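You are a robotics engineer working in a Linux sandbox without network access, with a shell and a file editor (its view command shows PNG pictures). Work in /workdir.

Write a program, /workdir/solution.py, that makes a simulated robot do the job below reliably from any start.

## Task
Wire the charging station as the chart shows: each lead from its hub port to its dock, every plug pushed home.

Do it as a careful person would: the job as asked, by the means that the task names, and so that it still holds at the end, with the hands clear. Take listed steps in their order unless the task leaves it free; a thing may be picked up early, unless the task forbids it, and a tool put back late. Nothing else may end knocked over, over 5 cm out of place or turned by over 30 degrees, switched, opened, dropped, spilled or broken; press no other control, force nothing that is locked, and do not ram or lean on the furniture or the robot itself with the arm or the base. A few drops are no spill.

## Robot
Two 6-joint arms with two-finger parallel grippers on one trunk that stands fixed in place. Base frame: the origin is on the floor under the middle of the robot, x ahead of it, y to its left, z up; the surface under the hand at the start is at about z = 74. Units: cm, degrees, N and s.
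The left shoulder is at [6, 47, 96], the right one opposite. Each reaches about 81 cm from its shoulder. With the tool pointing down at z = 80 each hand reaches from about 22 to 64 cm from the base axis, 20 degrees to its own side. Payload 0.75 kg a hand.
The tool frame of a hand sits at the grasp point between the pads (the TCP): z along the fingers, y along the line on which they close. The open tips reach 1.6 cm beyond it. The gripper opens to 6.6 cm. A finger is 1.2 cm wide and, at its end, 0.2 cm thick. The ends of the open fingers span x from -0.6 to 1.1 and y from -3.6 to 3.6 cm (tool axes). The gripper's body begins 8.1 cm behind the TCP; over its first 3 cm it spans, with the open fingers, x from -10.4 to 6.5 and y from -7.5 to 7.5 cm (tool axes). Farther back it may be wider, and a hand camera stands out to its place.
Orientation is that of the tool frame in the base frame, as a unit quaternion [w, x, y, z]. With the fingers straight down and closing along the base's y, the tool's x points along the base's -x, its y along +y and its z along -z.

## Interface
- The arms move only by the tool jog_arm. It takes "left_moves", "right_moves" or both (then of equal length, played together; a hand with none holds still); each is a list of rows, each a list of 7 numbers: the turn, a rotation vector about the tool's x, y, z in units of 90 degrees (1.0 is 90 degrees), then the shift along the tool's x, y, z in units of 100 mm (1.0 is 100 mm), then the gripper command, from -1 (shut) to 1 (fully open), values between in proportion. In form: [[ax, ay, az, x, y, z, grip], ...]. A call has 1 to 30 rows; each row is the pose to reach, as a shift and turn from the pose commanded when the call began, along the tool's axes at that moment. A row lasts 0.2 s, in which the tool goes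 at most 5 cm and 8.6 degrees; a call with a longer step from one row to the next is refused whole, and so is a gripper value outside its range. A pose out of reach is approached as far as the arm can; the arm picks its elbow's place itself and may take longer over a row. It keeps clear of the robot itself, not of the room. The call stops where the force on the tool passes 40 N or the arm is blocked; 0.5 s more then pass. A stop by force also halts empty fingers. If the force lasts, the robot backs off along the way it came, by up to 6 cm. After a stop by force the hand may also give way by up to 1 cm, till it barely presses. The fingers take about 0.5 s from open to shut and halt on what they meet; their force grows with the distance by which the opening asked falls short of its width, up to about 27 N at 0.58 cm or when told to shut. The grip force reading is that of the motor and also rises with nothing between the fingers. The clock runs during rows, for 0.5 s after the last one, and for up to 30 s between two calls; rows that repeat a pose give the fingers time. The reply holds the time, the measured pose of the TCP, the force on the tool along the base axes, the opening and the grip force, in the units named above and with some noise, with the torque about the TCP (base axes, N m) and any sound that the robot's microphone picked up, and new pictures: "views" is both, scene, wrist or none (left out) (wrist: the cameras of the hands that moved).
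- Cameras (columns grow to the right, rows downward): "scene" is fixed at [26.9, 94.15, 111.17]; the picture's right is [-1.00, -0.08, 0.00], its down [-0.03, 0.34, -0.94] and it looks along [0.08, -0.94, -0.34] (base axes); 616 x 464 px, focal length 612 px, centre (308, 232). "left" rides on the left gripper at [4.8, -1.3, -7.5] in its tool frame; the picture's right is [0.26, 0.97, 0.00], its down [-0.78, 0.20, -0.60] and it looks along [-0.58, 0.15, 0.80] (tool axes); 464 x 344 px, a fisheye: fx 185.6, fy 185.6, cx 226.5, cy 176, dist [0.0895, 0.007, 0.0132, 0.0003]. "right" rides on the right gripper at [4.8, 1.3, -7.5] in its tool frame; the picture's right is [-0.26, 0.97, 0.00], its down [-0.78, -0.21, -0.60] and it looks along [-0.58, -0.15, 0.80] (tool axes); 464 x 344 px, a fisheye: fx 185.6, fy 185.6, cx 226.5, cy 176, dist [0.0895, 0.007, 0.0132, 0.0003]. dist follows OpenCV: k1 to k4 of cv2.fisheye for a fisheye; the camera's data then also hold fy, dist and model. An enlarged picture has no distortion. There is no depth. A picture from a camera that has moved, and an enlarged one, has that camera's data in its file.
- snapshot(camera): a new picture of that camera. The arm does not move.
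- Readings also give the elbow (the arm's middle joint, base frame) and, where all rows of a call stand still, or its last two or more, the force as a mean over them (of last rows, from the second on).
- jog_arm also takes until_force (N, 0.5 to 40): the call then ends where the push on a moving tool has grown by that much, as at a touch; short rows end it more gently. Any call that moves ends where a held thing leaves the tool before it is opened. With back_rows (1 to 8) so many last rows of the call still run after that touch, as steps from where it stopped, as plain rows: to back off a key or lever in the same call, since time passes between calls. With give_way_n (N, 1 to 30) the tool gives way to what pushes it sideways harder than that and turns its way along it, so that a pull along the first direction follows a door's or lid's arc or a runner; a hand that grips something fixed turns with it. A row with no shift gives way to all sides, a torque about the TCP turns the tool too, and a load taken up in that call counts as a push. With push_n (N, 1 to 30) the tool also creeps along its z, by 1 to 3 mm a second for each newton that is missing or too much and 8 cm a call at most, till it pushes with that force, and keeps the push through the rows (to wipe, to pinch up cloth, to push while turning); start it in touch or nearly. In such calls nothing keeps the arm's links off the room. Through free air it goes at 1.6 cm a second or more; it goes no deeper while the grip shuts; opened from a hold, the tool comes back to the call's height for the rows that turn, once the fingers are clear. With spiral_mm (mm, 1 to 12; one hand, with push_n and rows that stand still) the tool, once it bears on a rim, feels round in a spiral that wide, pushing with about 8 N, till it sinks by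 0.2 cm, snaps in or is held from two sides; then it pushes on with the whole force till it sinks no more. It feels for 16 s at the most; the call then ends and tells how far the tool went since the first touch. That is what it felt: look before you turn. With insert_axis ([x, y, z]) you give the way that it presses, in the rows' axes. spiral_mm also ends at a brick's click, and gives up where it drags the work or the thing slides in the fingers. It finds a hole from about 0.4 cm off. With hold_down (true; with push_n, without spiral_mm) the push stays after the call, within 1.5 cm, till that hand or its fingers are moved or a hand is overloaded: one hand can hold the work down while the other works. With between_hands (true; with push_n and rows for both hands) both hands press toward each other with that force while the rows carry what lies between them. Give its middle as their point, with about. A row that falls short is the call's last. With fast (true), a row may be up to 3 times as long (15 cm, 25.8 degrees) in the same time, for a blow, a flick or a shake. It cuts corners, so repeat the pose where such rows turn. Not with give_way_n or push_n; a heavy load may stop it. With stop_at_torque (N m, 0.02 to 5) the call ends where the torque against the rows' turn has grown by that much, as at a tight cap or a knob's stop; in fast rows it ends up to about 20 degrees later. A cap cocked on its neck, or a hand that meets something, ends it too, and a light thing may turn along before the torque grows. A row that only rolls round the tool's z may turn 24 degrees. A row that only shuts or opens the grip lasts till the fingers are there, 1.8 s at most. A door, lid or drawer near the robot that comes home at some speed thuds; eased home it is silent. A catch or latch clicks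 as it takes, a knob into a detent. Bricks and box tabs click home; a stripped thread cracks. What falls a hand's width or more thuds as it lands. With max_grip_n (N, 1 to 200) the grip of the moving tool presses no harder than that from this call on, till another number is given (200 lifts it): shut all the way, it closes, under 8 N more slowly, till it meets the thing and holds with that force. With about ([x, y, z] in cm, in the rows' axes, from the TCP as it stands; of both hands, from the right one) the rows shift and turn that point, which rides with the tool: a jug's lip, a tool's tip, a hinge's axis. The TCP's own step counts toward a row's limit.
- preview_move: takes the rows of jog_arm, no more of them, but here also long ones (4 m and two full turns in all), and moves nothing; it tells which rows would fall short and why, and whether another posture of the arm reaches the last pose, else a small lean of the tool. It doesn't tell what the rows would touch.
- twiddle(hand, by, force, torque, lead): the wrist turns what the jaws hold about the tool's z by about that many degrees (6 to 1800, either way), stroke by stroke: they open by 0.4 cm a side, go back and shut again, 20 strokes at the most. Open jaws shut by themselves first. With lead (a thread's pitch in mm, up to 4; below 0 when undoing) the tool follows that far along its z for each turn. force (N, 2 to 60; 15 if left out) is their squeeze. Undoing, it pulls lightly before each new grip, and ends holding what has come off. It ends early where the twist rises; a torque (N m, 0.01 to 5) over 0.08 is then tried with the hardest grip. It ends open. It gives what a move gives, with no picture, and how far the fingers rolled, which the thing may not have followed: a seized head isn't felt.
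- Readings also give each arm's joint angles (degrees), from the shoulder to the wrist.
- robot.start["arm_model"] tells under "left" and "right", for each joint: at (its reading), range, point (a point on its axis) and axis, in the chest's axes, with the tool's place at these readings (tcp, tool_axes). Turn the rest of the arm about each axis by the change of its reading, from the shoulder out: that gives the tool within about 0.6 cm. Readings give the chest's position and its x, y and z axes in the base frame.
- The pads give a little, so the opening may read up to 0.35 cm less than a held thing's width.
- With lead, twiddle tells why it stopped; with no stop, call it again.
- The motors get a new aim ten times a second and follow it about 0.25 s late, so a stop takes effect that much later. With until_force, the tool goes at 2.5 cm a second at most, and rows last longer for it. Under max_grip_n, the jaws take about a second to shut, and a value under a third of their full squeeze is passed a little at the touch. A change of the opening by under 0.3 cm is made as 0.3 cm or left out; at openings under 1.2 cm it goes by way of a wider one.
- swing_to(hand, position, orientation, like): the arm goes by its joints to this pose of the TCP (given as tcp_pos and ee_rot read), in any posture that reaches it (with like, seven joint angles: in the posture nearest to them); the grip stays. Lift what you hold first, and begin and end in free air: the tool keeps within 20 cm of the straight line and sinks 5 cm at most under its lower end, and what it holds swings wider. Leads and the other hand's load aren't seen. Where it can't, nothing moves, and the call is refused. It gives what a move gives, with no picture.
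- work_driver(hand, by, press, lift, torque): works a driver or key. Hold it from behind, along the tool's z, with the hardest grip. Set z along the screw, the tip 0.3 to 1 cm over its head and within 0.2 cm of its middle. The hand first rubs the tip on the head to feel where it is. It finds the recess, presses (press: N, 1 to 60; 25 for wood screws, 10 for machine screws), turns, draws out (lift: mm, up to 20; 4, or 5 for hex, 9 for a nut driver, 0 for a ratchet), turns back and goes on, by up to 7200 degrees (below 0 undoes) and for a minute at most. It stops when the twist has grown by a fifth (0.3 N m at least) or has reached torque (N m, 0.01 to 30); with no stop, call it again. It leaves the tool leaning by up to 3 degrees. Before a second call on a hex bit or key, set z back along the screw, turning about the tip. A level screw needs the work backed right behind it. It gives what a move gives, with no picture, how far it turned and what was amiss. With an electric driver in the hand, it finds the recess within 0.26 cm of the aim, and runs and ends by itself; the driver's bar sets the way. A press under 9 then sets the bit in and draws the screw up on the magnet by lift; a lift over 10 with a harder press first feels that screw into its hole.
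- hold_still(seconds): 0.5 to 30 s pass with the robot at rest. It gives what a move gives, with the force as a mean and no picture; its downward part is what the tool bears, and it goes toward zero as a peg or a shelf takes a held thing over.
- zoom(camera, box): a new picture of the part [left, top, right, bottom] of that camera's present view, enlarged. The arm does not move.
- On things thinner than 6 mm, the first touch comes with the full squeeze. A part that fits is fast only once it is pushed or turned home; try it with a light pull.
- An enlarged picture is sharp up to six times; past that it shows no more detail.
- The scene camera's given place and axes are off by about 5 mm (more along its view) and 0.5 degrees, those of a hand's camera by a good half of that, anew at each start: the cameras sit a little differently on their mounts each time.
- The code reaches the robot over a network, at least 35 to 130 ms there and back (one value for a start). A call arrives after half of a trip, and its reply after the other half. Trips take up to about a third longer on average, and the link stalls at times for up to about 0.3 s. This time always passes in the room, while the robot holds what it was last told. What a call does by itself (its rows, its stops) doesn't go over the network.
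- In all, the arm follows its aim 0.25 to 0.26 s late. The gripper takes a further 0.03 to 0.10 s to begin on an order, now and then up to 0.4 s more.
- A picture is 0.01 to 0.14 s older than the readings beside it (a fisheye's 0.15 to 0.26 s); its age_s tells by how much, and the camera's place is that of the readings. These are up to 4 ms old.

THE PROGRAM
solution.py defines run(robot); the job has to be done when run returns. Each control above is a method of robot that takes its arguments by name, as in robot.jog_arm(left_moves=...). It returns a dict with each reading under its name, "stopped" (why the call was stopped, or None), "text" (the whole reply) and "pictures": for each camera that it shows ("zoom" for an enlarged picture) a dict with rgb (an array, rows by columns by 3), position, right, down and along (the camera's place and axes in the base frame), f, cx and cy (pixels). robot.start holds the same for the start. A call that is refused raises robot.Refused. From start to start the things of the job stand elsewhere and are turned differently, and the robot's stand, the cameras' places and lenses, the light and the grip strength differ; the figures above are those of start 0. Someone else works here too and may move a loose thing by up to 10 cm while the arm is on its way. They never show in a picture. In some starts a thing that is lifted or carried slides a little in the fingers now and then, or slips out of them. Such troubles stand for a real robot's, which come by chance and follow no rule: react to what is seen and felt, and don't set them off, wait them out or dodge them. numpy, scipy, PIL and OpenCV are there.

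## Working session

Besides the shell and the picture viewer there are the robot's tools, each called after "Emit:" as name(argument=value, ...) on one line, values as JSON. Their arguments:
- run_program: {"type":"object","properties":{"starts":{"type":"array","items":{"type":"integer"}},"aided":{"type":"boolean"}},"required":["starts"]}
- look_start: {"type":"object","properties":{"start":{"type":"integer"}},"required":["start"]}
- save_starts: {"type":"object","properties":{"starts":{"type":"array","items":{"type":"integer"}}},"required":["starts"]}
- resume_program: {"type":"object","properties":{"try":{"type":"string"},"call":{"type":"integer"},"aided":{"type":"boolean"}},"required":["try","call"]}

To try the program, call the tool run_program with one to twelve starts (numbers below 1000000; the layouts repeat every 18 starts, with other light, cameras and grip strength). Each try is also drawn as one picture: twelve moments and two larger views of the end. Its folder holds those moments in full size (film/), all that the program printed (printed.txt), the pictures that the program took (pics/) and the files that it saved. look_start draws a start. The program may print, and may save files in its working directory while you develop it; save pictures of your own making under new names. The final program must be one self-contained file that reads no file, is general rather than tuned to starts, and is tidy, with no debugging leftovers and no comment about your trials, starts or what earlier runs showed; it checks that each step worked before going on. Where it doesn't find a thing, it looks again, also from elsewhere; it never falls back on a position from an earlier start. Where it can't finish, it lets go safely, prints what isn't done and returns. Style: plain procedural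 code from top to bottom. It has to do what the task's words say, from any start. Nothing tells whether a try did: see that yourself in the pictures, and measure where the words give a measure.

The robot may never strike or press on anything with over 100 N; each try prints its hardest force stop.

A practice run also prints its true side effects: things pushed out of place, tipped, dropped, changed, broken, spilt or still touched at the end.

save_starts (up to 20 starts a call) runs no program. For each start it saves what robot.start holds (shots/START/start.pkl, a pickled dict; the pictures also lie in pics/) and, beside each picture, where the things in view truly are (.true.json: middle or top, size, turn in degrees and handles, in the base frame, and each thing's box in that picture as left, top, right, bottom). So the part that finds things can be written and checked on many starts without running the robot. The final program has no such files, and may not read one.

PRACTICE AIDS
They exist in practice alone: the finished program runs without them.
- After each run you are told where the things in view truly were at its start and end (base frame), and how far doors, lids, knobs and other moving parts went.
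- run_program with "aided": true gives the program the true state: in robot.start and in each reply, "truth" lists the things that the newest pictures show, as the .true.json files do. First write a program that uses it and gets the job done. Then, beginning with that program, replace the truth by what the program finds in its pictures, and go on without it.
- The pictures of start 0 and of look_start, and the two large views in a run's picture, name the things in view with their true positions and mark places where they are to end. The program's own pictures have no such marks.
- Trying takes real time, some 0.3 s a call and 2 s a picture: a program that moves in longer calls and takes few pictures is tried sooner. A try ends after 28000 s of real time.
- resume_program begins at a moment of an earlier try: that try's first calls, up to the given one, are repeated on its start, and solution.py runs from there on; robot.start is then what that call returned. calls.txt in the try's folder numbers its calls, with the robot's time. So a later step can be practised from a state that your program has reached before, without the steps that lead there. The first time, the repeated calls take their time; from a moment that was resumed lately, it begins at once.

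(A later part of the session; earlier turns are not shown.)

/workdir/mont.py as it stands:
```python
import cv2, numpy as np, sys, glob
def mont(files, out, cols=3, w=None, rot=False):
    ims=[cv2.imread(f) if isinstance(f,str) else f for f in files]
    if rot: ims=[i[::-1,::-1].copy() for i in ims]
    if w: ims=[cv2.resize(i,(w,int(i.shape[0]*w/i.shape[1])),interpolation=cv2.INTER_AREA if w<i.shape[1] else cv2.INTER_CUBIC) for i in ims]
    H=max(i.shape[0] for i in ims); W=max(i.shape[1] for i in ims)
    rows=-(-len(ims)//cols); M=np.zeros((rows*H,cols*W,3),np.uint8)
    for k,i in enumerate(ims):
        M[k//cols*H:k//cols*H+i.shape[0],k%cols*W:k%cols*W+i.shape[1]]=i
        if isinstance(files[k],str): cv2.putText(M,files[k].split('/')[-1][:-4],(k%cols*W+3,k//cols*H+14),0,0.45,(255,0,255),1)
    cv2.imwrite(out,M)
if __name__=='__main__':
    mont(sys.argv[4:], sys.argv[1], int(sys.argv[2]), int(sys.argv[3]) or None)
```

```bash
cd /workdir && sed -n 400,768p src/p5.py
```

```text
        raise Setback('the lead did not come between the fingers by itself')
    return taken


def holding(hand):
    return hand.opening == 0 and hand.gap > 0.12


def check_hold(hand):
    if not holding(hand):
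        raise Setback('the plug is not in the fingers')


def pitch_of(grip):
    return np.degrees(np.arctan2(grip[1][2, 0], -grip[1][0, 0]))


def measure_grip(hand, job, grip, pic):
    """Where the plug sits in the fingers. The pads fix its side position and two of its turns."""
    R = true_axes(hand)
    fits = []
    for slide, tilt in ((0, 0), (0.5, 0), (-0.5, 0), (0, 15), (0, -15)):
        if all(fit.share < 0.6 for fit in fits):
            axes = R @ tool_axes(pitch_of(grip) + tilt).T
            fits.append(fit_plug(pic, job.colour, job.kind, hand.pos + R @ (grip[0] * [1, 0, 1]) + slide * axes[:, 0], axes,
                                 np.array([0.7, 5, 0.7, 0.4, 0.04, 0.25]), pic.finger[-hand.sign]))
    plug = max(fits, key=lambda fit: fit.length)
    grip = R.T @ (plug.p - hand.pos), R.T @ plug.R
    note('   held', grip[0].round(2), Rotation.from_matrix(tool_axes(0) @ grip[1]).as_euler('ZYX', degrees=True).round(1), round(plug.length, 1), round(plug.share, 2), hand.gap, hand.squeeze, len(fits))  #D
    return grip if plug.length > 2.5 else None


def pick(hand, plug, pitch):
    """Take a plug off the table. Gives the plug as last seen, its grip, and whether that is fit for plugging in."""
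    plug, hold = take_hold(hand, plug, pitch)
    grip = grip_in(plug, hold)
    go(hand, hand.pos + 5 * UP - [hand.pos[0] > plug.job.p[0] - 8, 0, 0], true_axes(hand), step=2, rest=2)
    check_hold(hand)
    if hand.gap < BODY[plug.job.kind][1] - 0.28:
        note('   unsound', hand.gap, hand.squeeze)  #D
        return plug, grip, False
    pic = close_view(hand, 100, hand.pos + true_axes(hand) @ (grip[0] - 1.6 * grip[1][:, 0]))
    measured = measure_grip(hand, plug.job, grip, pic)
    show(pic, 'held')  #D
    return plug, measured or grip, measured is not None and -8 < pitch_of(measured) < 52


def carry_round(hand, job, grip):
    """Bring a plug toward its lead's other end by way of the table's front. That draws its cable
    out from under any lead that it has slid beneath, instead of hooking it round that lead."""
    p, R = hand.pos + true_axes(hand) @ grip[0], true_axes(hand) @ grip[1]
    for share, turned in ((0.2, 0.1), (0.7, 0.6)):
        axes = blend((p, R), (p, job.axes), turned)[1]
        y = p[1] + share * (job.mate.p[1] - p[1])
        poses = [tool_for(np.array([min(p[0], job.p[0] - back), y, TABLE + 5]), axes, grip) for back in (20, 18, 16, 14)]
        within_reach = [(at, tool) for at, tool in poses if leeway(hand, at, tool @ hand.lean.T) > 2]
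        if within_reach:
            go(hand, *within_reach[0], step=2.5)


def put_down(hand, job, grip, places):
    """Lay the held plug at the best place in reach. One that is held by its flat sides is tipped over as it is let go."""
    choice = best_place(hand, job, grip, places, 2) or best_place(hand, job, grip, places, 0)
    if choice is None:
        raise Setback('there is no place in reach to lay the plug')
    place, axes, height = choice[1], job.axes, 0.0
    job.laid_at.append(place)
    if BODY['cable'][1] + 0.12 < hand.gap < BODY[job.kind][1] - 0.28:
        ways = [job.axes @ turn('x', roll) for roll in (40, -40)[::1 if job.tries % 2 else -1]]
        axes, height = max(ways, key=lambda R: min(room_at(hand, place, R, grip), 3)), 0.7
    if job.mate.home and abs(hand.pos[1] - job.mate.p[1]) > 20 > abs(place[1] - job.mate.p[1]):
        carry_round(hand, job, grip)
    go(hand, *tool_for(place + 5 * UP, job.axes, grip), step=3)
    go(hand, *tool_for(place + 2 * UP, axes, grip), step=1.5)
    lower(hand, *tool_for(place + height * UP, axes, grip))
    note('   put', place.round(1), (hand.pos - tool_for(place, axes, grip)[0]).round(2), hand.force)  #D
    let_go(hand)


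def let_go(hand):
    relax(hand)
    set_fingers(hand, min(hand.gap + 1.3, FULL_GAP))
    go(hand, hand.pos + [-1, 0, 6], true_axes(hand), step=1.5)


# ---------------------------------------------------------------- plugging in

def sight_port(hand, job, grip, radius):
    """Measure the port and the held plug in one picture. Gives the grip, and the line of sight to the port
    if that was seen."""
    check_hold(hand)
    port = job.port[hand.side]
    pic = close_view(hand, 140, port + UP, hand.pos + true_axes(hand) @ (grip[0] - 3 * grip[1][:, 0]))
    grip = measure_grip(hand, job, grip, pic)
    spot, clear = find_port(pic, port, job.axes, job.kind, radius)
    p, R, score = fit_edges(pic, job.edges, spot if clear > 4 else port, job.axes, (8, 5, 3, 2), [0.6] * 3 + [0.5] * 3, 0.05)
    fit_edges(pic, job.edges, p, R, (2,), doubt=[.001] * 6); show(pic, 'port', port=port, grip=grip, axes=job.axes)  #D
    note('   port', (p - port).round(2), rotvec(R @ job.axes.T).round(1), round(score, 2), round(clear, 1), (spot - p).round(2))  #D
    if grip is None:
        raise Setback('the plug sits askew in the fingers')
    if score < 0.55:
        return grip, None
    job.port[hand.side] = straighten(hand, p, R, job.axes)
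    return grip, unit(p - pic.at)


def depth_in(hand, job, grip):
    """How far the held plug's tip is beyond the face of its box."""
    return job.axes[:, 0] @ (hand.pos + true_axes(hand) @ grip[0] - job.port[hand.side]) + TIP[job.kind] - FACE


def in_line(hand, job, grip):
    """The tool's pose in which the held plug keeps its tip where it is, but points straight at its box."""
    tip = hand.pos + true_axes(hand) @ (grip[0] + TIP[job.kind] * grip[1][:, 0])
    return tool_for(tip - TIP[job.kind] * job.axes[:, 0], job.axes, grip)


def drive_home(hand, job, grip, line=None):
    """Push along the port with rising force until the plug snaps in, or proves to stand on the face.
    Once its tip is in, the hand keeps to that line. What the waist cannot give is made up for by
    pushing outward from the shoulder; that may cock the plug, so each such push is followed by a straight one."""
    way, depths = job.axes[:, 0], []
    reach = job.port[hand.side] - hand.shoulder
    hand.heard.discard('snap')
    for force in (3, 6, 9, 12, 15, 18, 20, 22, 24, 26, 19, 29, 19, 32, 19):
        p, R = line or in_line(hand, job, grip)
        outward = np.sign(reach[1]) * max(force * abs(reach[1]) - 97 * STIFFNESS[0] * WAIST_GIVE, 0) / reach[0]
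        press(hand, p + way * (way @ (hand.pos - p) + 0.1), R, job.axes @ [force, outward, 0])
        depths.append(depth_in(hand, job, grip))
        note('      f', force, round(depths[-1], 2), standoff(hand, job, grip)[1:].round(2), hand.force, hand.gap)  #D
        if line is None and depths[-1] > 0.15:
            line = in_line(hand, job, grip)
        on_face = force >= 15 and depths[-1] < min(depths[-3] + 0.04, 0.28 if force >= 20 else 0.12)
        astray = line is not None and np.linalg.norm(np.cross(way, hand.pos - line[0])) > 0.5
        if 'snap' in hand.heard or on_face or astray or depths[-1] > TIP[job.kind] + 0.35:
            break
    return depths[-1]


def plug_in(hand, job, grip):
    """Line the held plug up with its port and push it in; after a miss, look again and aim anew.
    Tells whether it snapped home."""
    def tool_at(gap, y=0.0, z=0.0):
        return tool_for(job.port[hand.side] + job.axes @ [FACE - TIP[job.kind] - gap, y, z], job.axes, grip)

    aside, bias = -hand.sign, np.zeros(3)
    hand.lean = job.lean[hand.side]
    go(hand, *tool_at(5.5, 0.8 * aside, 3.0), step=3)
    for y, z in ((0.7, 0.5), (1.8, 0.8), (-0.4, 0.5), (2.8, 1.5), (0.7, 2.0)):
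        go(hand, *tool_at(3.4, y * aside, z), step=1.5, rest=2)
        grip, sight = sight_port(hand, job, grip, 1.8)
        if sight is not None:
            break
    else:
        raise Setback('the port could not be made out')
    for nudge in np.array([(0, 0), (0, 0), (0, 1), (0, -1), (1, 0), (-1, 0), (0, 2), (0, -2)]) * 0.13:
        go(hand, *tool_at(2.0, 0.4 * aside, 0.05), step=1, rest=2)
        grip, nearer_sight = sight_port(hand, job, grip, 0.6)
        sight = sight if nearer_sight is None else nearer_sight
        y, z = bias[1:] + nudge
        job.user = hand
        for gap in (1.2, 0.7, 0.4, 0.18, 0.0):
            go(hand, *tool_at(gap - bias[0], y, z), step=1)
            note('      at', gap, round(depth_in(hand, job, grip), 2), standoff(hand, job, grip)[1:].round(2))  #D
        depth = drive_home(hand, job, grip)
        note('   RESULT', job.colour, job.kind, hand.side, 'snap' if 'snap' in hand.heard else 'stuck' if depth > 0.28 else 'miss', round(depth, 2))  #D
        if 'snap' in hand.heard or depth > 0.28:
            return 'snap' in hand.heard
        bias = job.axes.T @ sight / (job.axes[:, 0] @ sight) * np.clip(depth, -0.3, 0.3)
        relax(hand)
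        go(hand, *tool_at(1.0, y, z), step=0.7)
        go(hand, *tool_at(3.0, 0.7 * aside, 0.4), step=1.5)
    raise Setback('the plug did not find its port')


def inspect(hands, job):
    """Look at a port from above. Gives the plug in it, if there is one, with how far it stands out."""
    hand = job.user
    make_way(hands, hand)
    rise(hand, TABLE + 8)
    hand.lean, hand.opening = job.lean[hand.side], FULL_GAP
    port = job.port[hand.side]
    pic = look_down_on(hand, port - [2.5, 0, 0], [1, 0, 6.5], 170)
    return seated_plug(pic, job, port)


def seated_plug(pic, job, port):
    plug = identify(pic, [job], port - [1.4, 0, 0], 2.5)
    show(pic, 'inspect', port=port, axes=job.axes)  #D
    if plug is None or abs(plug.p[1] - port[1]) > 1.5 or abs(plug.p[2] - port[2]) > 0.55 or angle_between(plug.R, job.axes) > 25:
        return None
    p, R, score = max((fit_edges(pic, job.edges, plug.p + [out, 0, 0], job.axes, (8, 5, 3, 2), (1.5, 1.5, 1.5, 0.3, 0.05, 0.03), 0.05)
                       for out in (-0.1, 0.25, 0.6)), key=lambda fit: fit[2])
    fit_edges(pic, job.edges, p, R, (2,), doubt=[.001] * 6)  #D
    sight, off = R.T @ unit(plug.p - pic.at), R.T @ (plug.p - p)
    plug.out = FACE - (off[0] - sight[0] * off[2] / sight[2])
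    note('   inspect', job.colour, job.kind, (p - port).round(2), round(score, 2), off.round(2), 'out', round(plug.out, 2)); show(pic, 'inspect', port=port, axes=job.axes)  #D
    return plug if score > 0.4 and plug.out < TIP[job.kind] + 0.2 else None


def push_again(hand, plug):
    """Take a plug that stands out of its port, set it straight and push it home."""
    job = plug.job
    pitch, _ = best_pitch(lambda pitch: room_at(hand, plug.p, job.axes, grip_for(job.kind, pitch)))
    hand.opening = BODY[job.kind][1] + 2.2
    seen, pic = look_closely(hand, plug, pitch)
    hold = hold_on_body(pic, seen, pitch, backs=(1.7, 2.0))
    if not close_on(hand, hold):
        raise Setback('the plug did not come between the fingers by itself')
    grip = grip_in(seen, hold)
    line, sag = in_line(hand, job, grip), hand.sag
    go(hand, *line, step=0.3)
    hand.sag = sag
    drive_home(hand, job, grip, line)
    note('   AGAIN', job.colour, job.kind, hand.heard)  #D
    job.home = 'snap' in hand.heard or plug.out < 0.15
    let_go(hand)


# ---------------------------------------------------------------- the job

def survey(hands):
    for hand in hands:
        for spot in ([30, 33 * hand.sign, TABLE + 24], [34, 42 * hand.sign, TABLE + 20]):
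            go(hand, spot, tool_axes(-8), rest=2)
            if calibrate_camera(hand):
                break
    hub = find_hub(hands)
    for hand in hands:
        hand.perch = np.array([hub.p[0] - 13, hub.p[1] + 29 * hand.sign, TABLE + 31])
    for hand in hands:
        if hand.side not in hub.at and abs(hub.p[1] - hand.shoulder[1]) < 55:
            study(hands, hand, hub, ['wide'])
    docks = find_docks(hands, hub)
    for hand in hands:
        leans = [rotvec(box.lean[hand.side]) for box in [hub] + docks if hand.side in box.lean]
        hand.usual_lean = from_rotvec(np.mean(leans or [np.zeros(3)], 0))
        note('leans', hand.side, np.round(leans, 1).tolist())  #D
    jobs = plan_jobs(hands, hub, docks, read_chart(hands, hub, docks))
    look_over(hands, jobs)
    return in_order(jobs)


def in_order(jobs):
    """Put the plugs in an order in which the leads do not get hooked round each other. First come the
    leads that lie near their ports and will not cross: all their dock ends, which draws them apart, then
    their hub ends. The other leads are then laid over them one by one."""
    def way(lead):
        spots = [spot.p[1] for spot in lead[0].spots[:2]]
        return abs(np.mean(spots) - (lead[0].p[1] + lead[1].p[1]) / 2) if spots else 25

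    first, later = [], []
    for lead in sorted(leads_of(jobs), key=way):
        crossing = any(in_loop(other, job.p, 0) for other, _ in first for job in lead)
        (later if crossing else first).append(lead)
    for number, lead in [(0, lead) for lead in first] + list(enumerate(later, 1)):
        lead[0].turn = lead[1].turn = number
    first.sort(key=lambda lead: lead[1].p[1])
    return [dock for _, dock in first] + [hub for hub, _ in first] + [job for lead in later for job in lead]


def in_the_way(jobs, job, checked):
    """Loose plugs of later leads over which the job's lead would be laid, the farthest from the hub first."""
    spots = [(other, spot) for other in jobs if other.turn > job.turn and not other.home and other.tries < MOST_TRIES
             for spot in other.spots[:1] if spot.score > 0.6 and obstructs(job, other, spot.middle, 4.5)
             and all(colour != other.colour or np.linalg.norm(spot.p - p) > 2.5 for colour, p in checked)]
    middle = np.mean([other.p[1] for other in jobs])
    return sorted(spots, key=lambda item: -abs(item[1].p[1] - middle))


def work_on(hands, jobs, job, checked):
    """One step toward getting the job's plug home: clear its way, bring it nearer, or plug it in."""
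    if job.user:
        plug = inspect(hands, job)
        if plug is None:
            job.user = None
        else:
            push_again(job.user, plug)
        return

    views = look_over(hands, jobs)
    for other, spot in in_the_way(jobs, job, checked):
        found = examine(hands, [end for end in (other, other.mate) if not end.home], spot, partial(route_aside, hands, jobs, views))
        if found and obstructs(job, found[0].job, middle_of(found[0]), 5.5):
            plug, route = found
            note('aside', plug.job.colour, plug.shape, route.hand.side, route.pitch, plug.p.round(1), round(heading_of(plug.R)))  #D
            plug, grip, _ = pick(route.hand, plug, route.pitch)
            put_down(route.hand, plug.job, grip, aside_places(jobs, views, plug.job, plug))
            return
        checked.append((other.colour, spot.p))

    plug, route = find_plug(hands, jobs, job, partial(route_to_port, hands, jobs, views))
    note('route', route.hand.side, route.pitch, plug.shape, plug.p.round(1), round(heading_of(plug.R)), route.direct)  #D
    plug, grip, sound = pick(route.hand, plug, route.pitch)
    if sound and route.direct and room_at_port(route.hand, job, grip) > -0.5:
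        job.home = plug_in(route.hand, job, grip)
        let_go(route.hand)
    else:
        put_down(route.hand, job, grip, relay_places(jobs, views, job, plug))


def recover(hands):
    """After a setback: lower whatever is held to the table, let go and lift the hands clear."""
    for hand in hands:
        for failures in range(3):
            try:
                if hand.opening == 0:
                    at_row = hand.pos[0] > hand.perch[0] + 8.5
                    if holding(hand) and hand.pos[2] > TABLE + 2.5 and not at_row and not failures:
                        go(hand, np.r_[hand.pos[:2], TABLE + 2.2], true_axes(hand), step=1)
                    let_go(hand)
                park(hand)
                break
            except (Setback, hand.robot.Refused) as trouble:
                print('While clearing the', hand.side, 'hand:', trouble)


def attempt(hands, name, step, *arguments):
    """Carry out a step and give its result. After a setback, report it and clear the hands."""
    try:
        return step(hands, *arguments)
    except (Setback, hands[0].robot.Refused) as trouble:
        print(f'{name}: {trouble}')
        note('SETBACK', trouble)  #D
        recover(hands)
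        return None


def confirm(hands, job, tolerance):
    plug = inspect(hands, job)
    job.home = plug is not None and plug.out < tolerance


def check_all(hands, jobs):
    """Look at every plug that went home, more strictly if a pop was heard. One that has come out is open once more."""
    tolerance = 0.3 if any('pop' in hand.heard for hand in hands) else 0.6
    for hand in hands:
        hand.heard.clear()
    for job in sorted((job for job in jobs if job.home), key=lambda job: job.p[1]):
        attempt(hands, job.name, confirm, job, tolerance)


def next_job(jobs):
    return next((job for job in jobs if not job.home and job.tries < MOST_TRIES), None)


def run(robot):
    hands = [new_hand(robot, side) for side in ('left', 'right')]
    for _ in range(3):
        jobs = attempt(hands, 'the survey', survey)
        if jobs:
            break
    else:
        print('Not done: no lead is connected, as the station could not be made out.')
        save_log()  #D
        return

    checked = []
    while job := next_job(jobs):
        note('JOB', job.name, job.tries, clock())  #D
        attempt(hands, job.name, work_on, jobs, job, checked)
        job.tries += 1
        if next_job(jobs) is None or any('pop' in hand.heard for hand in hands):
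            check_all(hands, jobs)

    recover(hands)
    missing = [job.name for job in jobs if not job.home]
    print('Not done: ' + '; '.join(missing) if missing else 'All plugs are home.')
    note('END', missing, clock()); save_log()  #D
```

```bash
cd /workdir && cat src/p3.py src/debug.py build.py; ls runs | tail -40; grep -h "study" runs/03[3-6]_start*/notes.txt | wc -l
```

```text
# ---------------------------------------------------------------- plugs

def plug_pattern(pic, middle, zoom, kind, heading):
    """A plug's shape as the camera sees it, in weights that sum to 1 over the plug and to -1 over a rim round it."""
    def drawn(points):
        pixels = project(pic, middle + np.array(points) @ turn('z', heading).T) - project(pic, middle)
        return np.round(16 * (40 + zoom * pixels)).astype(np.int32)

    shape = np.zeros((81, 81), np.uint8)
    corners = np.array(list(product((-0.5, 0.5), repeat=3))) * (np.array(BODY[kind]) - 0.3)
    cv2.fillConvexPoly(shape, cv2.convexHull(drawn(corners)), 1, shift=4)
    cv2.line(shape, *drawn([(-1.4, 0, 0), (-2.9, 0, 0)]), 1, 4, shift=4)
    rim = cv2.dilate(shape, cv2.getStructuringElement(cv2.MORPH_ELLIPSE, (11, 11))) - cv2.dilate(shape, np.ones((3, 3)))
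    cv2.line(rim, *drawn([(-2.0, 0, 0), (-3.5, 0, 0)]), 0, 9, shift=4)
    return (shape / shape.sum() - rim / rim.sum()).astype(np.float32)


def match_plug(pic, colour, middle, kinds):
    """The plug that best explains a patch of colour: its rough pose, and how well each kind matches there."""
    centre, zoom = project(pic, middle), 10 * np.linalg.norm(middle - pic.at) / pic.f
    grid = centre + np.stack(np.meshgrid(np.arange(-55, 56), np.arange(-55, 56)), -1) / zoom
    patch = sample(pic.strength[colour], grid)
    unknown = sample(np.any([*pic.lead.values(), *pic.finger.values()], 0) & ~pic.lead[colour], grid, 1)
    patch = np.maximum(np.clip(1.5 * patch / patch[50:61, 50:61].max() - 0.25, 0, 1), 0.4 * unknown)
    headings = np.arange(-180, 180, 6)
    scores = np.array([[cv2.matchTemplate(patch, plug_pattern(pic, middle, zoom, kind, heading), cv2.TM_CCORR)
                        for heading in headings] for kind in kinds])
    _, k, row, column = np.unravel_index(scores.argmax(), scores.shape)
    ray, R = rays(pic, centre + np.array([column - 15, row - 15]) / zoom), turn('z', headings[k])
    middle = pic.at + ray * (middle[2] - pic.at[2]) / ray[2]
    return SimpleNamespace(p=middle + 1.4 * R[:, 0], R=R, middle=middle, match=dict(zip(kinds, scores.max((1, 2, 3)))),
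                           score=scores.max(), distance=np.linalg.norm(middle - pic.at))


def distinct(spots, apart):
    """The best of each group of spots that lie together, best first."""
    kept = []
    for spot in sorted(spots, key=lambda spot: 0.003 * spot.distance - spot.score):
        if all(np.linalg.norm(spot.middle - other.middle) > apart for other in kept):
            kept.append(spot)
    return kept


def spot_plugs(pic, job, low, high, level):
    """What looks like a plug of the job's lead, between two corners of a level plane."""
    x, y = np.meshgrid(np.arange(low[0], high[0], 0.1), np.arange(low[1], high[1], 0.1))
    plane = np.stack([x, y, np.full_like(x, level)], -1)
    top = (sample(pic.lead[job.colour], project(pic, plane)) > 0.5).astype(np.uint8)
    thickness = 0.2 * cv2.distanceTransform(cv2.morphologyEx(top, cv2.MORPH_CLOSE, np.ones((3, 3))), cv2.DIST_L2, 5)
    spots = []
    while thickness.max() > 0.8 and len(spots) < 8:
        thickest = plane[np.unravel_index(thickness.argmax(), thickness.shape)]
        spots.append(match_plug(pic, job.colour, thickest, (job.kind, job.mate.kind)))
        for done, radius in ((thickest, 1.2), (spots[-1].middle, 2.5)):
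            thickness[np.linalg.norm(plane - done, axis=2) < radius] = 0
    return distinct([spot for spot in spots if spot.score > 0.55], 2.0)


def lead_outline(pic, colour, ignore):
    """Points on the outline of a lead, to a fraction of a pixel, except where other things hide it."""
    mask = cv2.morphologyEx(pic.lead[colour].astype(np.uint8), cv2.MORPH_CLOSE, np.ones((3, 3)))
    contours = [c[:, 0] for c in cv2.findContours(mask, cv2.RETR_LIST, cv2.CHAIN_APPROX_NONE)[0] if len(c) > 40]
    others = np.any([pic.lead[c] for c in HUE if c != colour], 0).astype(np.uint8)
    others = cv2.dilate(cv2.morphologyEx(others, cv2.MORPH_OPEN, np.ones((5, 5))) | ignore, np.ones((7, 7)))
    points = np.vstack(contours + [np.zeros((1, 2), int)])[::2]
    points = points[(points.min(1) > 5) & (points.max(1) < len(mask) - 6) & (others[points[:, 1], points[:, 0]] == 0)]
    gy, gx = np.gradient(gaussian_filter(mask.astype(np.float32), 2.0))
    outward = -unit(np.stack([gx, gy], -1)[points[:, 1], points[:, 0]])
    offsets = np.arange(-4, 4.01, 0.25)
    across = points[:, None] + offsets[:, None] * outward[:, None]
    tint = map_coordinates(gaussian_filter(pic.rgb @ TINT[colour], 0.7), [across[..., 1], across[..., 0]], order=1)
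    drop = tint[:, :-4] - tint[:, 4:]
    weight = np.maximum(drop - 0.6 * drop.max(1, keepdims=True), 0) + 1e-9
    return points + outward * (weight @ offsets[2:-2] / weight.sum(1))[:, None]


def ray_gaps(eye, directions, starts, ends):
    """How near each ray comes to each line segment, and how far along the segment that is."""
    a, e = starts - eye, ends - starts
    ad, ed = directions @ a.T, directions @ e.T
    ee, ae, aa = (e * e).sum(1) - ed * ed, (a * e).sum(1) - ad * ed, (a * a).sum(1) - ad * ad
    t = np.clip(-ae / (ee + 1e-12), 0, 1)
    return np.sqrt(np.maximum(aa + 2 * t * ae + t * t * ee, 0)), t


def outline_misfit(eye, directions, shape):
    """By how much rays pass a plug, a rounded block with a cone behind it, and which of them go to its cable."""
    length, width, height = BODY[shape]
    rounding = 0.2
    low, high = np.array([-length, -width / 2, -height / 2]) + rounding, np.array([0, width / 2, height / 2]) - rounding
    corners = np.array([[high[k] if i >> k & 1 else low[k] for k in range(3)] for i in range(8)])
    first, second = np.array([(i, i | bit) for i in range(8) for bit in (1, 2, 4) if not i & bit]).T
    gap = ray_gaps(eye, directions, corners[first], corners[second])[0].min(1)
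    t0, t1 = (low - eye) / directions, (high - eye) / directions
    through = np.minimum(t0, t1).max(1) < np.maximum(t0, t1).min(1)
    body = np.where(through, -gap, gap) - rounding
    gap, t = (v[:, 0] for v in ray_gaps(eye, directions, np.array([[-length, 0, 0]]), np.array([[-length - 1, 0, 0]])))
    cone = gap - (0.38 - 0.11 * t)
    return np.minimum(body, cone), (t > 0.93) & (cone < body)


def fit_plug(pic, colour, shape, p0, R0, doubt, ignore):
    """Fit a plug to its outline, from a guess that is good to about doubt (three turns and three shifts
    in the plug's axes). Gives its pose, the length of outline that fits, and the share of it that does."""
    pixels = lead_outline(pic, colour, ignore)
    directions = rays(pic, pixels)
    near = np.linalg.norm(np.cross(p0 - 1.6 * R0[:, 0] - pic.at, directions), axis=1) < 2.9
    pixels, directions = pixels[near], directions[near]
    if len(pixels) < 20:
        return SimpleNamespace(p=p0, R=R0, shape=shape, length=0.0, share=0.0)

    def pose(x):
        return p0 + R0 @ x[3:], R0 @ from_rotvec(x[:3])

    def misfit(x, used):
        p, R = pose(x)
        return outline_misfit((pic.at - p) @ R, directions[used] @ R, shape)

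    x, every = np.zeros(6), slice(None)
    for scale in (0.2, 0.08, 0.04, 0.015):
        gaps, cable = misfit(x, every)
        used = ~cable & (gaps < 0.2 + 2.5 * scale)
        x = least_squares(lambda x: np.r_[0.3 * robust(misfit(x, used)[0] / scale), x / doubt], x, x_scale=doubt, max_nfev=20).x
    p, R = pose(x)
    gaps, cable = misfit(x, every)
    gaps = np.where(cable, np.inf, np.abs(gaps))
    draw_points(pic, pixels, gaps)  #D
    good = (gaps < 0.025).sum()
    return SimpleNamespace(p=p, R=R, shape=shape, length=2.2 * good * np.linalg.norm(p - pic.at) / pic.f,
                           share=good / max((gaps < 0.6).sum(), 1))


import pickle as _pickle
_LOG = dict(pics=[], n=0)
DRAW = False
_TXT = open('notes.txt', 'w') if __name__ != 'dev' else None
np.set_printoptions(suppress=True, linewidth=200, legacy='1.25')
def note(*a): print(*a, file=_TXT, flush=True)
def trace(hand, reply):
    _LOG['t'] = reply['t']
    extra = [s[:140] for s in reply['text'].split('chest axes')[-1].split('\n')[1:] if s.strip() and 'so far' not in s]
    if extra: note('   >>', reply['t'], extra)
def keep(hand, shot, pic):
    pic.n = _LOG['n']; _LOG['n'] += 1
    pic.state = dict(side=hand.side, pos=hand.pos, read=hand.read, gap=hand.gap, lean=hand.lean.copy(), mount=hand.mount.copy())
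    _LOG['pics'].append(pic.state)
def draw_edges(pic, edges, p, R, pixels, found):
    im = pic.raw[..., ::-1].astype(np.uint8).copy()
    for e in edges:
        a, b = project(pic, p + e[:6].reshape(2, 3) @ R.T).clip(-3000, 3000)
        cv2.line(im, tuple((a * 16).round().astype(int)), tuple((b * 16).round().astype(int)), (0, 255, 0), 1, cv2.LINE_AA, 4)
    for m, g in zip(pixels, found): cv2.circle(im, tuple(m.clip(-3000, 3000).round().astype(int)), 2, (255, 0, 0) if g > .3 else (0, 0, 255), -1)
    pic.drawn = im
def draw_points(pic, pixels, misfit):
    im = getattr(pic, 'drawn', pic.raw[..., ::-1].astype(np.uint8)).copy()
    for q, e in zip(pixels, misfit): cv2.circle(im, tuple(int(round(a)) for a in q), 1, (0, 0, 0) if e > 50 else (255, 255, 0) if abs(e) < 0.02 else (255, 0, 255), -1)
    pic.drawn = im
def mark(pic, p, r=3):
    pic.drawn = getattr(pic, 'drawn', pic.raw[..., ::-1].astype(np.uint8)).copy()
    cv2.circle(pic.drawn, tuple(int(v) for v in project(pic, p).clip(-999, 999)), r, (255, 0, 0), 1)
def redraw(pic, colour, fit):
    fit_plug(pic, colour, fit.shape, fit.p, fit.R, np.full(6, 1e-4), pic.finger[1] | pic.finger[-1])
import time as _time
_T0 = _time.time()
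def clock():
    save_log()
    if _LOG['t'] > LIMIT: raise SystemExit
    return f"t={_LOG['t']} real={_time.time() - _T0:.0f} cpu={_time.process_time():.0f}"
LIMIT = 1500
def standoff(hand, job, grip): return job.axes.T @ (hand.pos + true_axes(hand) @ grip[0] - job.port[hand.side])
def show(pic, tag, **more):
    pic.state.update(more)
    if _TXT is None: return
    note('   [pic', pic.n, tag + ']') if tag in ('plug', 'near', 'port', 'inspect') else None
    cv2.imwrite(f'd{pic.n:03d}_{tag}.jpg', getattr(pic, 'drawn', pic.raw[..., ::-1].astype(np.uint8)))
def save_log(**more):
    _LOG.update(more); _pickle.dump(_LOG, open('log.pkl', 'wb'))
# python3 build.py [final] : src/p*.py -> solution.py (with debug hooks unless final); dev.py always has the hooks
import sys, glob
text = ''.join(open(f).read() for f in sorted(glob.glob('/workdir/src/p?.py')))
dev = text + '\n' + open('/workdir/src/debug.py').read()
open('/workdir/dev.py', 'w').write(dev)
if 'final' in sys.argv:
    dev = ''.join(l for l in text.splitlines(True) if not l.rstrip().endswith('#D'))
for extra in sys.argv[1:]:
    if extra.endswith('.py'): dev += open(extra).read()
open('/workdir/solution.py', 'w').write(dev)
033_start4
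033_start5
033_start7
033_start8
034_start18
034_start19
034_start22
034_start24
034_start26
034_start27
034_start29
034_start31
034_start32
034_start33
034_start34
034_start35
035_start20
035_start21
035_start23
035_start25
035_start28
035_start30
035_start37
035_start40
035_start44
035_start49
035_start51
035_start53
036_start101
036_start102
036_start103
036_start104
036_start106
036_start107
036_start108
036_start109
036_start110
036_start111
036_start112
036_start51
350
```

```bash
cd /workdir && cat > t_sv.py <<'E'
import glob,re,numpy as np
rows=[]
for f in sorted(glob.glob('runs/03[0-9]_start*/notes.txt')):
    for l in open(f):
        if l.startswith('study'):
            m=re.match(r'study (\w+) (\w+) \[(.*?)\] \[(.*?)\] ([\d.]+) ([\d.]+)',l)
            rows.append((f.split('/')[1],m[1],m[2],np.array(m[3].split(),float),np.array(m[4].split(),float),float(m[5]),float(m[6])))
print(len(rows))
for r in sorted(rows,key=lambda r:r[5])[:45]: print(*r)
print()
for r in sorted(rows,key=lambda r:r[6])[:25]: print(*r)
print()
for r in sorted(rows,key=lambda r:-np.linalg.norm(r[4]))[:20]: print(*r)
E
python3 t_sv.py; grep -h leans runs/036*/notes.txt; sed -n 1,25p runs/036_start104/notes.txt; cat off.py
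```

```text
426
033_start4 right barrel [ 48.18 -61.33  75.71] [-1.5  0.2 -0.6] 0.35 1.3
034_start32 right barrel [ 51.57 -16.74  75.91] [8.6 0.2 3.7] 0.35 4.0
033_start4 right slim [ 48.6  -65.7   75.78] [ 1.1 -3.9  4.3] 0.37 1.7
030_start12 right wide [55.11  1.88 77.2 ] [-4.7  1.   0.6] 0.41 0.0
034_start24 left slim [52.25 23.36 75.  ] [ 2.3 -3.9  0.2] 0.42 3.0
035_start25 left wide [51.72 10.41 76.22] [-1.1 -3.4 -4. ] 0.42 0.3
036_start109 left barrel [52.41 22.59 75.7 ] [1.4 0.  9.6] 0.42 2.3
035_start25 left slim [47.42 70.3  74.49] [-2.5 -6.  -1.4] 0.43 2.3
030_start10 right wide [54.39 -2.49 76.39] [3.9 1.2 4.5] 0.44 1.0
035_start25 left wide [53.77 10.42 74.37] [ 2.1 -7.4 -0.2] 0.45 0.6
033_start4 left barrel [48.63 37.82 74.56] [ 4.1 -6.1  8.4] 0.46 1.2
033_start4 right barrel [ 49.86 -61.64  75.32] [-0.9 -7.5 -7.5] 0.46 0.9
035_start21 left barrel [59.62 28.98 76.63] [ 2.  -1.9  0. ] 0.46 1.7
030_start12 right wide [55.28 -2.04 76.94] [ 1.1 -4.6  1.1] 0.47 0.4
033_start4 right slim [ 49.53 -62.58  76.3 ] [ 4.4  2.  -4.5] 0.47 0.2
035_start37 left slim [50.84 19.88 76.89] [-4.4 -1.5  2.2] 0.47 1.4
035_start40 right slim [ 50.3  -27.19  76.34] [1.7 4.4 1.9] 0.47 1.0
030_start16 right wide [54.43  0.64 76.53] [-0.  -0.  -1.3] 0.48 0.0
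033_start4 left slim [48.29 39.69 76.01] [ 0.4  4.3 -1.5] 0.48 9.8
030_start16 right wide [54.55  0.66 76.43] [ 2.3 -0.2  1. ] 0.49 0.0
035_start49 left barrel [47.9  43.31 73.51] [-4.9 -3.5 -2.4] 0.49 1.8
036_start104 right slim [ 51.04 -16.64  76.12] [10.8 -5.6  4.7] 0.49 2.1
033_start4 left slim [48.99 39.78 76.25] [-1.3  2.3 -0.3] 0.5 10.5
034_start19 left barrel [48.45 24.87 77.81] [ 2.7 -2.1  2.2] 0.5 7.1
034_start32 right barrel [ 51.49 -16.68  75.87] [ 2.3 -1.3 -4.7] 0.5 5.9
035_start25 left slim [48.77 68.69 75.42] [ 4.2 -7.4  1.7] 0.5 2.4
030_start10 right wide [54.3   0.96 76.45] [1.1 0.9 0.7] 0.51 0.0
033_start4 left slim [49.36 38.1  75.93] [0.5 0.9 0.8] 0.51 0.2
033_start4 left slim [48.67 39.92 75.95] [ 1.   4.7 -1.3] 0.52 10.0
033_start4 left slim [48.68 39.89 75.96] [ 1.   4.7 -1.2] 0.52 10.1
033_start4 left slim [48.9  39.51 76.24] [-1.5  2.1 -0.2] 0.52 10.1
034_start24 right slim [ 49.37 -29.34  76.54] [-0.   1.4  0.3] 0.52 8.9
036_start102 right slim [ 54.26 -29.05  76.7 ] [-1.3  1.5 -0.1] 0.52 8.1
033_start4 left slim [48.64 39.87 76.01] [ 0.9  4.8 -1.3] 0.53 10.3
035_start53 left slim [52.62 19.23 74.77] [-4.1 -2.5  6.8] 0.53 1.5
030_start1 right slim [ 49.37 -29.34  76.66] [-0.4  1.1 -0.3] 0.54 10.4
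033_start4 left slim [48.33 39.71 75.98] [ 0.7  4.3 -1.4] 0.54 9.8
033_start4 left slim [48.3  39.69 76.01] [ 0.6  4.3 -1.4] 0.54 9.9
033_start4 left slim [49.17 39.76 76.09] [-1.1  2.6  0. ] 0.54 10.1
033_start4 left slim [49.17 39.78 76.01] [-1.1  2.6 -0.1] 0.55 10.2
033_start4 left slim [48.85 39.5  76.22] [-1.4  2.2 -0.2] 0.55 10.1
033_start4 left slim [48.87 39.52 76.26] [-1.4  2.2 -0.1] 0.55 9.9
033_start4 right slim [ 49.51 -29.21  76.6 ] [ 1.  -0.2  0.3] 0.55 10.2
033_start4 left slim [48.32 39.67 75.99] [ 0.6  4.3 -1.5] 0.55 9.6
033_start4 left slim [49.16 39.72 76.08] [-1.3  2.6 -0.1] 0.55 10.1

030_start10 right wide [54.3   0.96 76.45] [1.1 0.9 0.7] 0.51 0.0
030_start12 right wide [55.11  1.88 77.2 ] [-4.7  1.   0.6] 0.41 0.0
030_start16 right wide [54.55  0.66 76.43] [ 2.3 -0.2  1. ] 0.49 0.0
030_start16 right wide [54.43  0.64 76.53] [-0.  -0.  -1.3] 0.48 0.0
033_start4 left slim [49.36 38.1  75.93] [0.5 0.9 0.8] 0.51 0.2
033_start4 right slim [ 49.53 -62.58  76.3 ] [ 4.4  2.  -4.5] 0.47 0.2
035_start40 right slim [ 49.43 -27.58  76.71] [ 0.1 -1.  -0.2] 0.59 0.2
035_start25 left wide [51.72 10.41 76.22] [-1.1 -3.4 -4. ] 0.42 0.3
035_start49 left slim [44.11 42.76 76.68] [0.4 1.6 0.5] 0.57 0.3
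030_start12 right wide [55.28 -2.04 76.94] [ 1.1 -4.6  1.1] 0.47 0.4
035_start21 left slim [61.14 29.66 75.19] [ 0.1 -1.3 -1.4] 0.55 0.5
035_start25 left wide [53.77 10.42 74.37] [ 2.1 -7.4 -0.2] 0.45 0.6
035_start53 left slim [49.08 24.8  76.69] [-4.6  8.1  6.2] 0.79 0.6
033_start4 right barrel [ 49.86 -61.64  75.32] [-0.9 -7.5 -7.5] 0.46 0.9
030_start10 right wide [54.39 -2.49 76.39] [3.9 1.2 4.5] 0.44 1.0
033_start3 left wide [55.23 -2.4  76.48] [ 3.6 -0.9 -8.1] 0.69 1.0
035_start40 right slim [ 50.3  -27.19  76.34] [1.7 4.4 1.9] 0.47 1.0
034_start24 left slim [51.86 22.79 75.57] [-3.5 -1.7 -2. ] 0.57 1.1
033_start4 left barrel [48.63 37.82 74.56] [ 4.1 -6.1  8.4] 0.46 1.2
033_start4 right barrel [ 48.18 -61.33  75.71] [-1.5  0.2 -0.6] 0.35 1.3
034_start32 right slim [ 49.07 -19.62  76.12] [ 1.1  1.  -0.7] 0.73 1.4
034_start32 right slim [ 49.05 -19.65  76.14] [ 1.2  1.1 -0.7] 0.73 1.4
035_start37 left slim [50.84 19.88 76.89] [-4.4 -1.5  2.2] 0.47 1.4
034_start19 left slim [49.44 25.12 75.94] [-0.2  1.1  0.8] 0.61 1.5
035_start53 left slim [52.62 19.23 74.77] [-4.1 -2.5  6.8] 0.53 1.5

036_start104 right barrel [ 51.68 -16.35  75.84] [12.6 -5.1  8. ] 0.64 4.3
036_start104 right slim [ 48.95 -37.41  75.82] [-12.8   3.9  -2.7] 0.85 10.1
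036_start104 right slim [ 51.04 -16.64  76.12] [10.8 -5.6  4.7] 0.49 2.1
035_start53 left slim [49.08 24.8  76.69] [-4.6  8.1  6.2] 0.79 0.6
033_start4 left barrel [48.63 37.82 74.56] [ 4.1 -6.1  8.4] 0.46 1.2
033_start4 right barrel [ 49.86 -61.64  75.32] [-0.9 -7.5 -7.5] 0.46 0.9
035_start53 left barrel [52.   22.86 75.13] [-1.3  0.3 10.4] 0.62 1.8
035_start21 left barrel [54.76 13.41 76.95] [ 4.  -4.1 -8.4] 0.94 9.8
033_start3 left barrel [54.82 13.42 76.94] [ 3.8 -4.  -8.4] 0.96 11.5
030_start3 left barrel [54.78 13.36 77.01] [ 3.6 -3.8 -8.5] 0.83 11.7
033_start3 left wide [53.51 -6.7  77.01] [ 4.3 -4.2 -7.7] 0.93 15.9
035_start21 left wide [53.54 -6.61 76.91] [ 4.7 -4.3 -7.4] 0.93 14.9
036_start111 left barrel [54.71 13.42 76.9 ] [ 3.6 -3.8 -8.2] 0.95 10.9
036_start109 left barrel [52.41 22.59 75.7 ] [1.4 0.  9.6] 0.42 2.3
030_start3 left wide [53.72 -6.48 77.02] [ 4.3 -4.3 -7.5] 0.92 15.7
034_start32 right barrel [ 51.57 -16.74  75.91] [8.6 0.2 3.7] 0.35 4.0
036_start111 left wide [53.95 -6.65 77.27] [ 4.1 -4.4 -7. ] 0.99 13.0
033_start3 left wide [55.23 -2.4  76.48] [ 3.6 -0.9 -8.1] 0.69 1.0
035_start25 left slim [48.77 68.69 75.42] [ 4.2 -7.4  1.7] 0.5 2.4
035_start21 left wide [54.3  -5.98 76.43] [ 5.1 -0.1 -6.7] 0.66 2.3
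leans left [[-1.5, -0.2, 1.0], [-1.8, 0.7, 1.2], [-1.1, 1.5, 1.1]]
leans right [[-1.9, -2.9, 1.3], [-1.5, -2.4, 0.0], [0.7, -2.8, -0.2]]
leans left [[0.6, 0.1, 0.9], [0.2, -0.0, 0.9], [0.2, -0.2, 1.1]]
leans right [[2.4, 0.5, 1.6], [0.9, 4.2, 2.1], [0.2, 3.1, 2.4]]
leans left [[0.6, -0.2, -1.2], [-0.3, -0.7, -1.7], [-0.2, -0.8, -1.5]]
leans right [[-1.0, -1.4, -5.7], [-1.1, -1.2, -6.2]]
leans left [[-1.5, 0.1, 0.3], [-1.5, 0.4, 0.6], [-0.9, 1.4, 0.6]]
leans right [[1.1, -1.1, -0.2], [14.9, 5.1, 0.5], [1.9, 1.4, -1.0]]
leans left [[-0.8, -0.1, -1.9], [-1.2, -0.1, -1.7], [-0.7, 1.0, -1.6]]
leans right [[-0.1, 0.8, -1.7], [-0.1, -0.0, -1.5], [0.1, -0.2, -1.4]]
leans left [[0.4, -1.6, 7.3], [0.2, -1.0, 8.0], [-1.2, -0.9, 7.9]]
leans right [[-1.6, 1.0, -1.0], [-1.5, -0.0, -0.6], [-2.2, -1.1, -0.7]]
leans left [[-0.5, -2.0, 5.1], [-1.9, -0.8, 5.7], [-2.4, -0.5, 5.6]]
leans right [[-2.3, -1.0, -2.6], [-3.0, 1.1, -1.6], [-2.6, -0.5, -1.4]]
leans left [[0.8, -1.8, 0.5], [-0.5, -1.9, 0.9], [-1.3, -1.1, 1.0]]
leans right [[1.2, 1.2, -4.3], [0.9, 1.0, -4.3], [0.4, 1.4, -4.3]]
leans left [[-1.1, 1.9, -1.6], [-1.1, 1.9, -1.8], [0.1, 2.2, -1.7]]
leans right [[0.3, -2.2, -4.8], [0.8, -1.6, -5.8], [1.6, -0.6, -6.0]]
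leans left [[-2.1, 4.4, -7.8], [-0.9, 3.9, -8.9], [1.7, 3.2, -9.2]]
leans right [[0.4, -2.5, -1.3], [0.2, -2.0, -2.1], [1.8, -1.4, -2.1]]
leans left [[3.5, -1.0, -1.4], [2.3, -2.3, -1.3], [1.2, -2.9, -1.1]]
leans right [[1.7, -2.9, -4.9], [2.1, -1.9, -6.0], [3.3, -0.2, -5.8]]
leans left [[2.7, 0.5, -2.0], [2.3, -0.4, -2.3], [1.8, -1.4, -2.2]]
leans right [[-0.1, -2.8, -3.0], [0.3, -2.2, -4.0], [1.5, -1.6, -4.0]]
mount left [ 0.55 -0.06 -0.33] 1.0
mount right [-0.35 -0.05 -0.05] 1.0
study left wide [49.14 -0.54 76.41] [-1.4 -0.1 -0.5] 0.99 9.9
study right wide [49.15 -0.08 76.07] [1.1 1.1 0.3] 0.95 11.0
study left barrel [49.22 19.04 76.37] [-1.6 -0.4 -0.3] 0.99 10.0
study left slim [49.53 34.51 76.46] [ 0.6 -1.   0.2] 0.9 10.0
study right slim [ 51.04 -16.64  76.12] [10.8 -5.6  4.7] 0.49 2.1
study right barrel [ 51.68 -16.35  75.84] [12.6 -5.1  8. ] 0.64 4.3
study right slim [ 48.95 -37.41  75.82] [-12.8   3.9  -2.7] 0.85 10.1
leans left [[-1.5, 0.1, 0.3], [-1.5, 0.4, 0.6], [-0.9, 1.4, 0.6]]
leans right [[1.1, -1.1, -0.2], [14.9, 5.1, 0.5], [1.9, 1.4, -1.0]]
chart [('red', 1, -20), ('orange', 3, -35), ('yellow', 2, 19), ('green', 0, 34)] [0.19 0.93 0.92 0.88]
row heading 0.6
spots green [([46.0, 2.0], 12, [0.72, 0.63]), ([42.0, 17.0], 12, [0.64, 0.69])]
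spots red [([46.0, 26.0], 24, [0.75, 0.59]), ([39.0, 39.0], 30, [0.67, 0.72])]
spots yellow [([39.0, -30.0], -18, [0.71, 0.48]), ([34.0, -45.0], -18, [0.73, 0.71])]
spots orange [([29.0, -3.0], 36, [0.78, 0.63]), ([37.0, -14.0], 36, [0.73, 0.74])]
JOB the orange lead in its dock 0 t=72.8 real=119 cpu=17
spots orange [([29.0, -3.0], 36, [0.75, 0.59]), ([37.0, -14.0], 36, [0.71, 0.7])]
spots green [([46.0, 2.0], 12, [0.71, 0.62]), ([42.0, 17.0], 12, [0.65, 0.7])]
spots red [([46.0, 25.0], 24, [0.75, 0.6]), ([39.0, 39.0], 30, [0.68, 0.73])]
spots yellow [([39.0, -30.0], -18, [0.7, 0.48]), ([34.0, -45.0], -18, [0.72, 0.67])]
   fits 0.93 [('wide', 12.2, 1.0), ('barrel', 3.6, 0.29)] (array([ 40.72, -29.99,  74.33]), array([-19.,   4.,  -3.]))
   [pic 20 plug]
aside yellow wide right 5 [ 40.7 -30.   74.3] -19
from dev import *
import pickle, glob, json, time, re
from mont import mont
class Fake:
    def __init__(s, start): s.start = start
def L(s): return pickle.load(open(glob.glob(f'runs/0[01][09]_start{s}/log.pkl')[0],'rb'))
def hand_for(s, side):
    r = Fake(pickle.load(open(f'shots/{s % 18}/start.pkl','rb'))); return new_hand(r, side)
def use(hand, reply, reading=None):
    hand.robot.zoom = lambda **k: reply; take_reading(hand, reading or reply)
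    return develop(hand, reply['pictures'].get('zoom') or reply['pictures'][hand.side])
import dev as _dev
from functools import lru_cache
@lru_cache(None)
def LOG(run): return pickle.load(open(f'runs/{run}/log.pkl','rb')), [f for f in sorted(glob.glob(f'runs/{run}/pics/*.json'), key=lambda f:int(f.split('/')[-1].split('_')[0])) if not f.split('/')[-1].startswith('000')]
def P(run, n):
    log, files = LOG(run); st = log['pics'][n]; f = files[n]
    hand = hand_for(int(run.split('start')[1]), st['side'])
    for k in ('pos','read','gap','lean','mount'): setattr(hand, k, st[k])
    shot = {k: (np.array(v) if isinstance(v, list) and k != 'dist' else v) for k, v in json.load(open(f)).items()}
    shot['rgb'] = cv2.imread(f[:-4] + 'png')[..., ::-1].copy()
    pic = develop(hand, shot); pic.n = n; pic.extra = st
    return hand, pic
def tags(run, tag): return [int(f.split('/')[-1][1:4]) for f in sorted(glob.glob(f'runs/{run}/d*_{tag}.jpg'))]
def bgr(pic, text=None):
    r = getattr(pic, 'drawn', pic.raw[..., ::-1].astype(np.uint8)); im = np.zeros((464,464,3),np.uint8); im[:r.shape[0],:r.shape[1]] = r
    cv2.putText(im, text or str(pic.n), (4,456), 0, .6, (255,0,255), 2); return im
```

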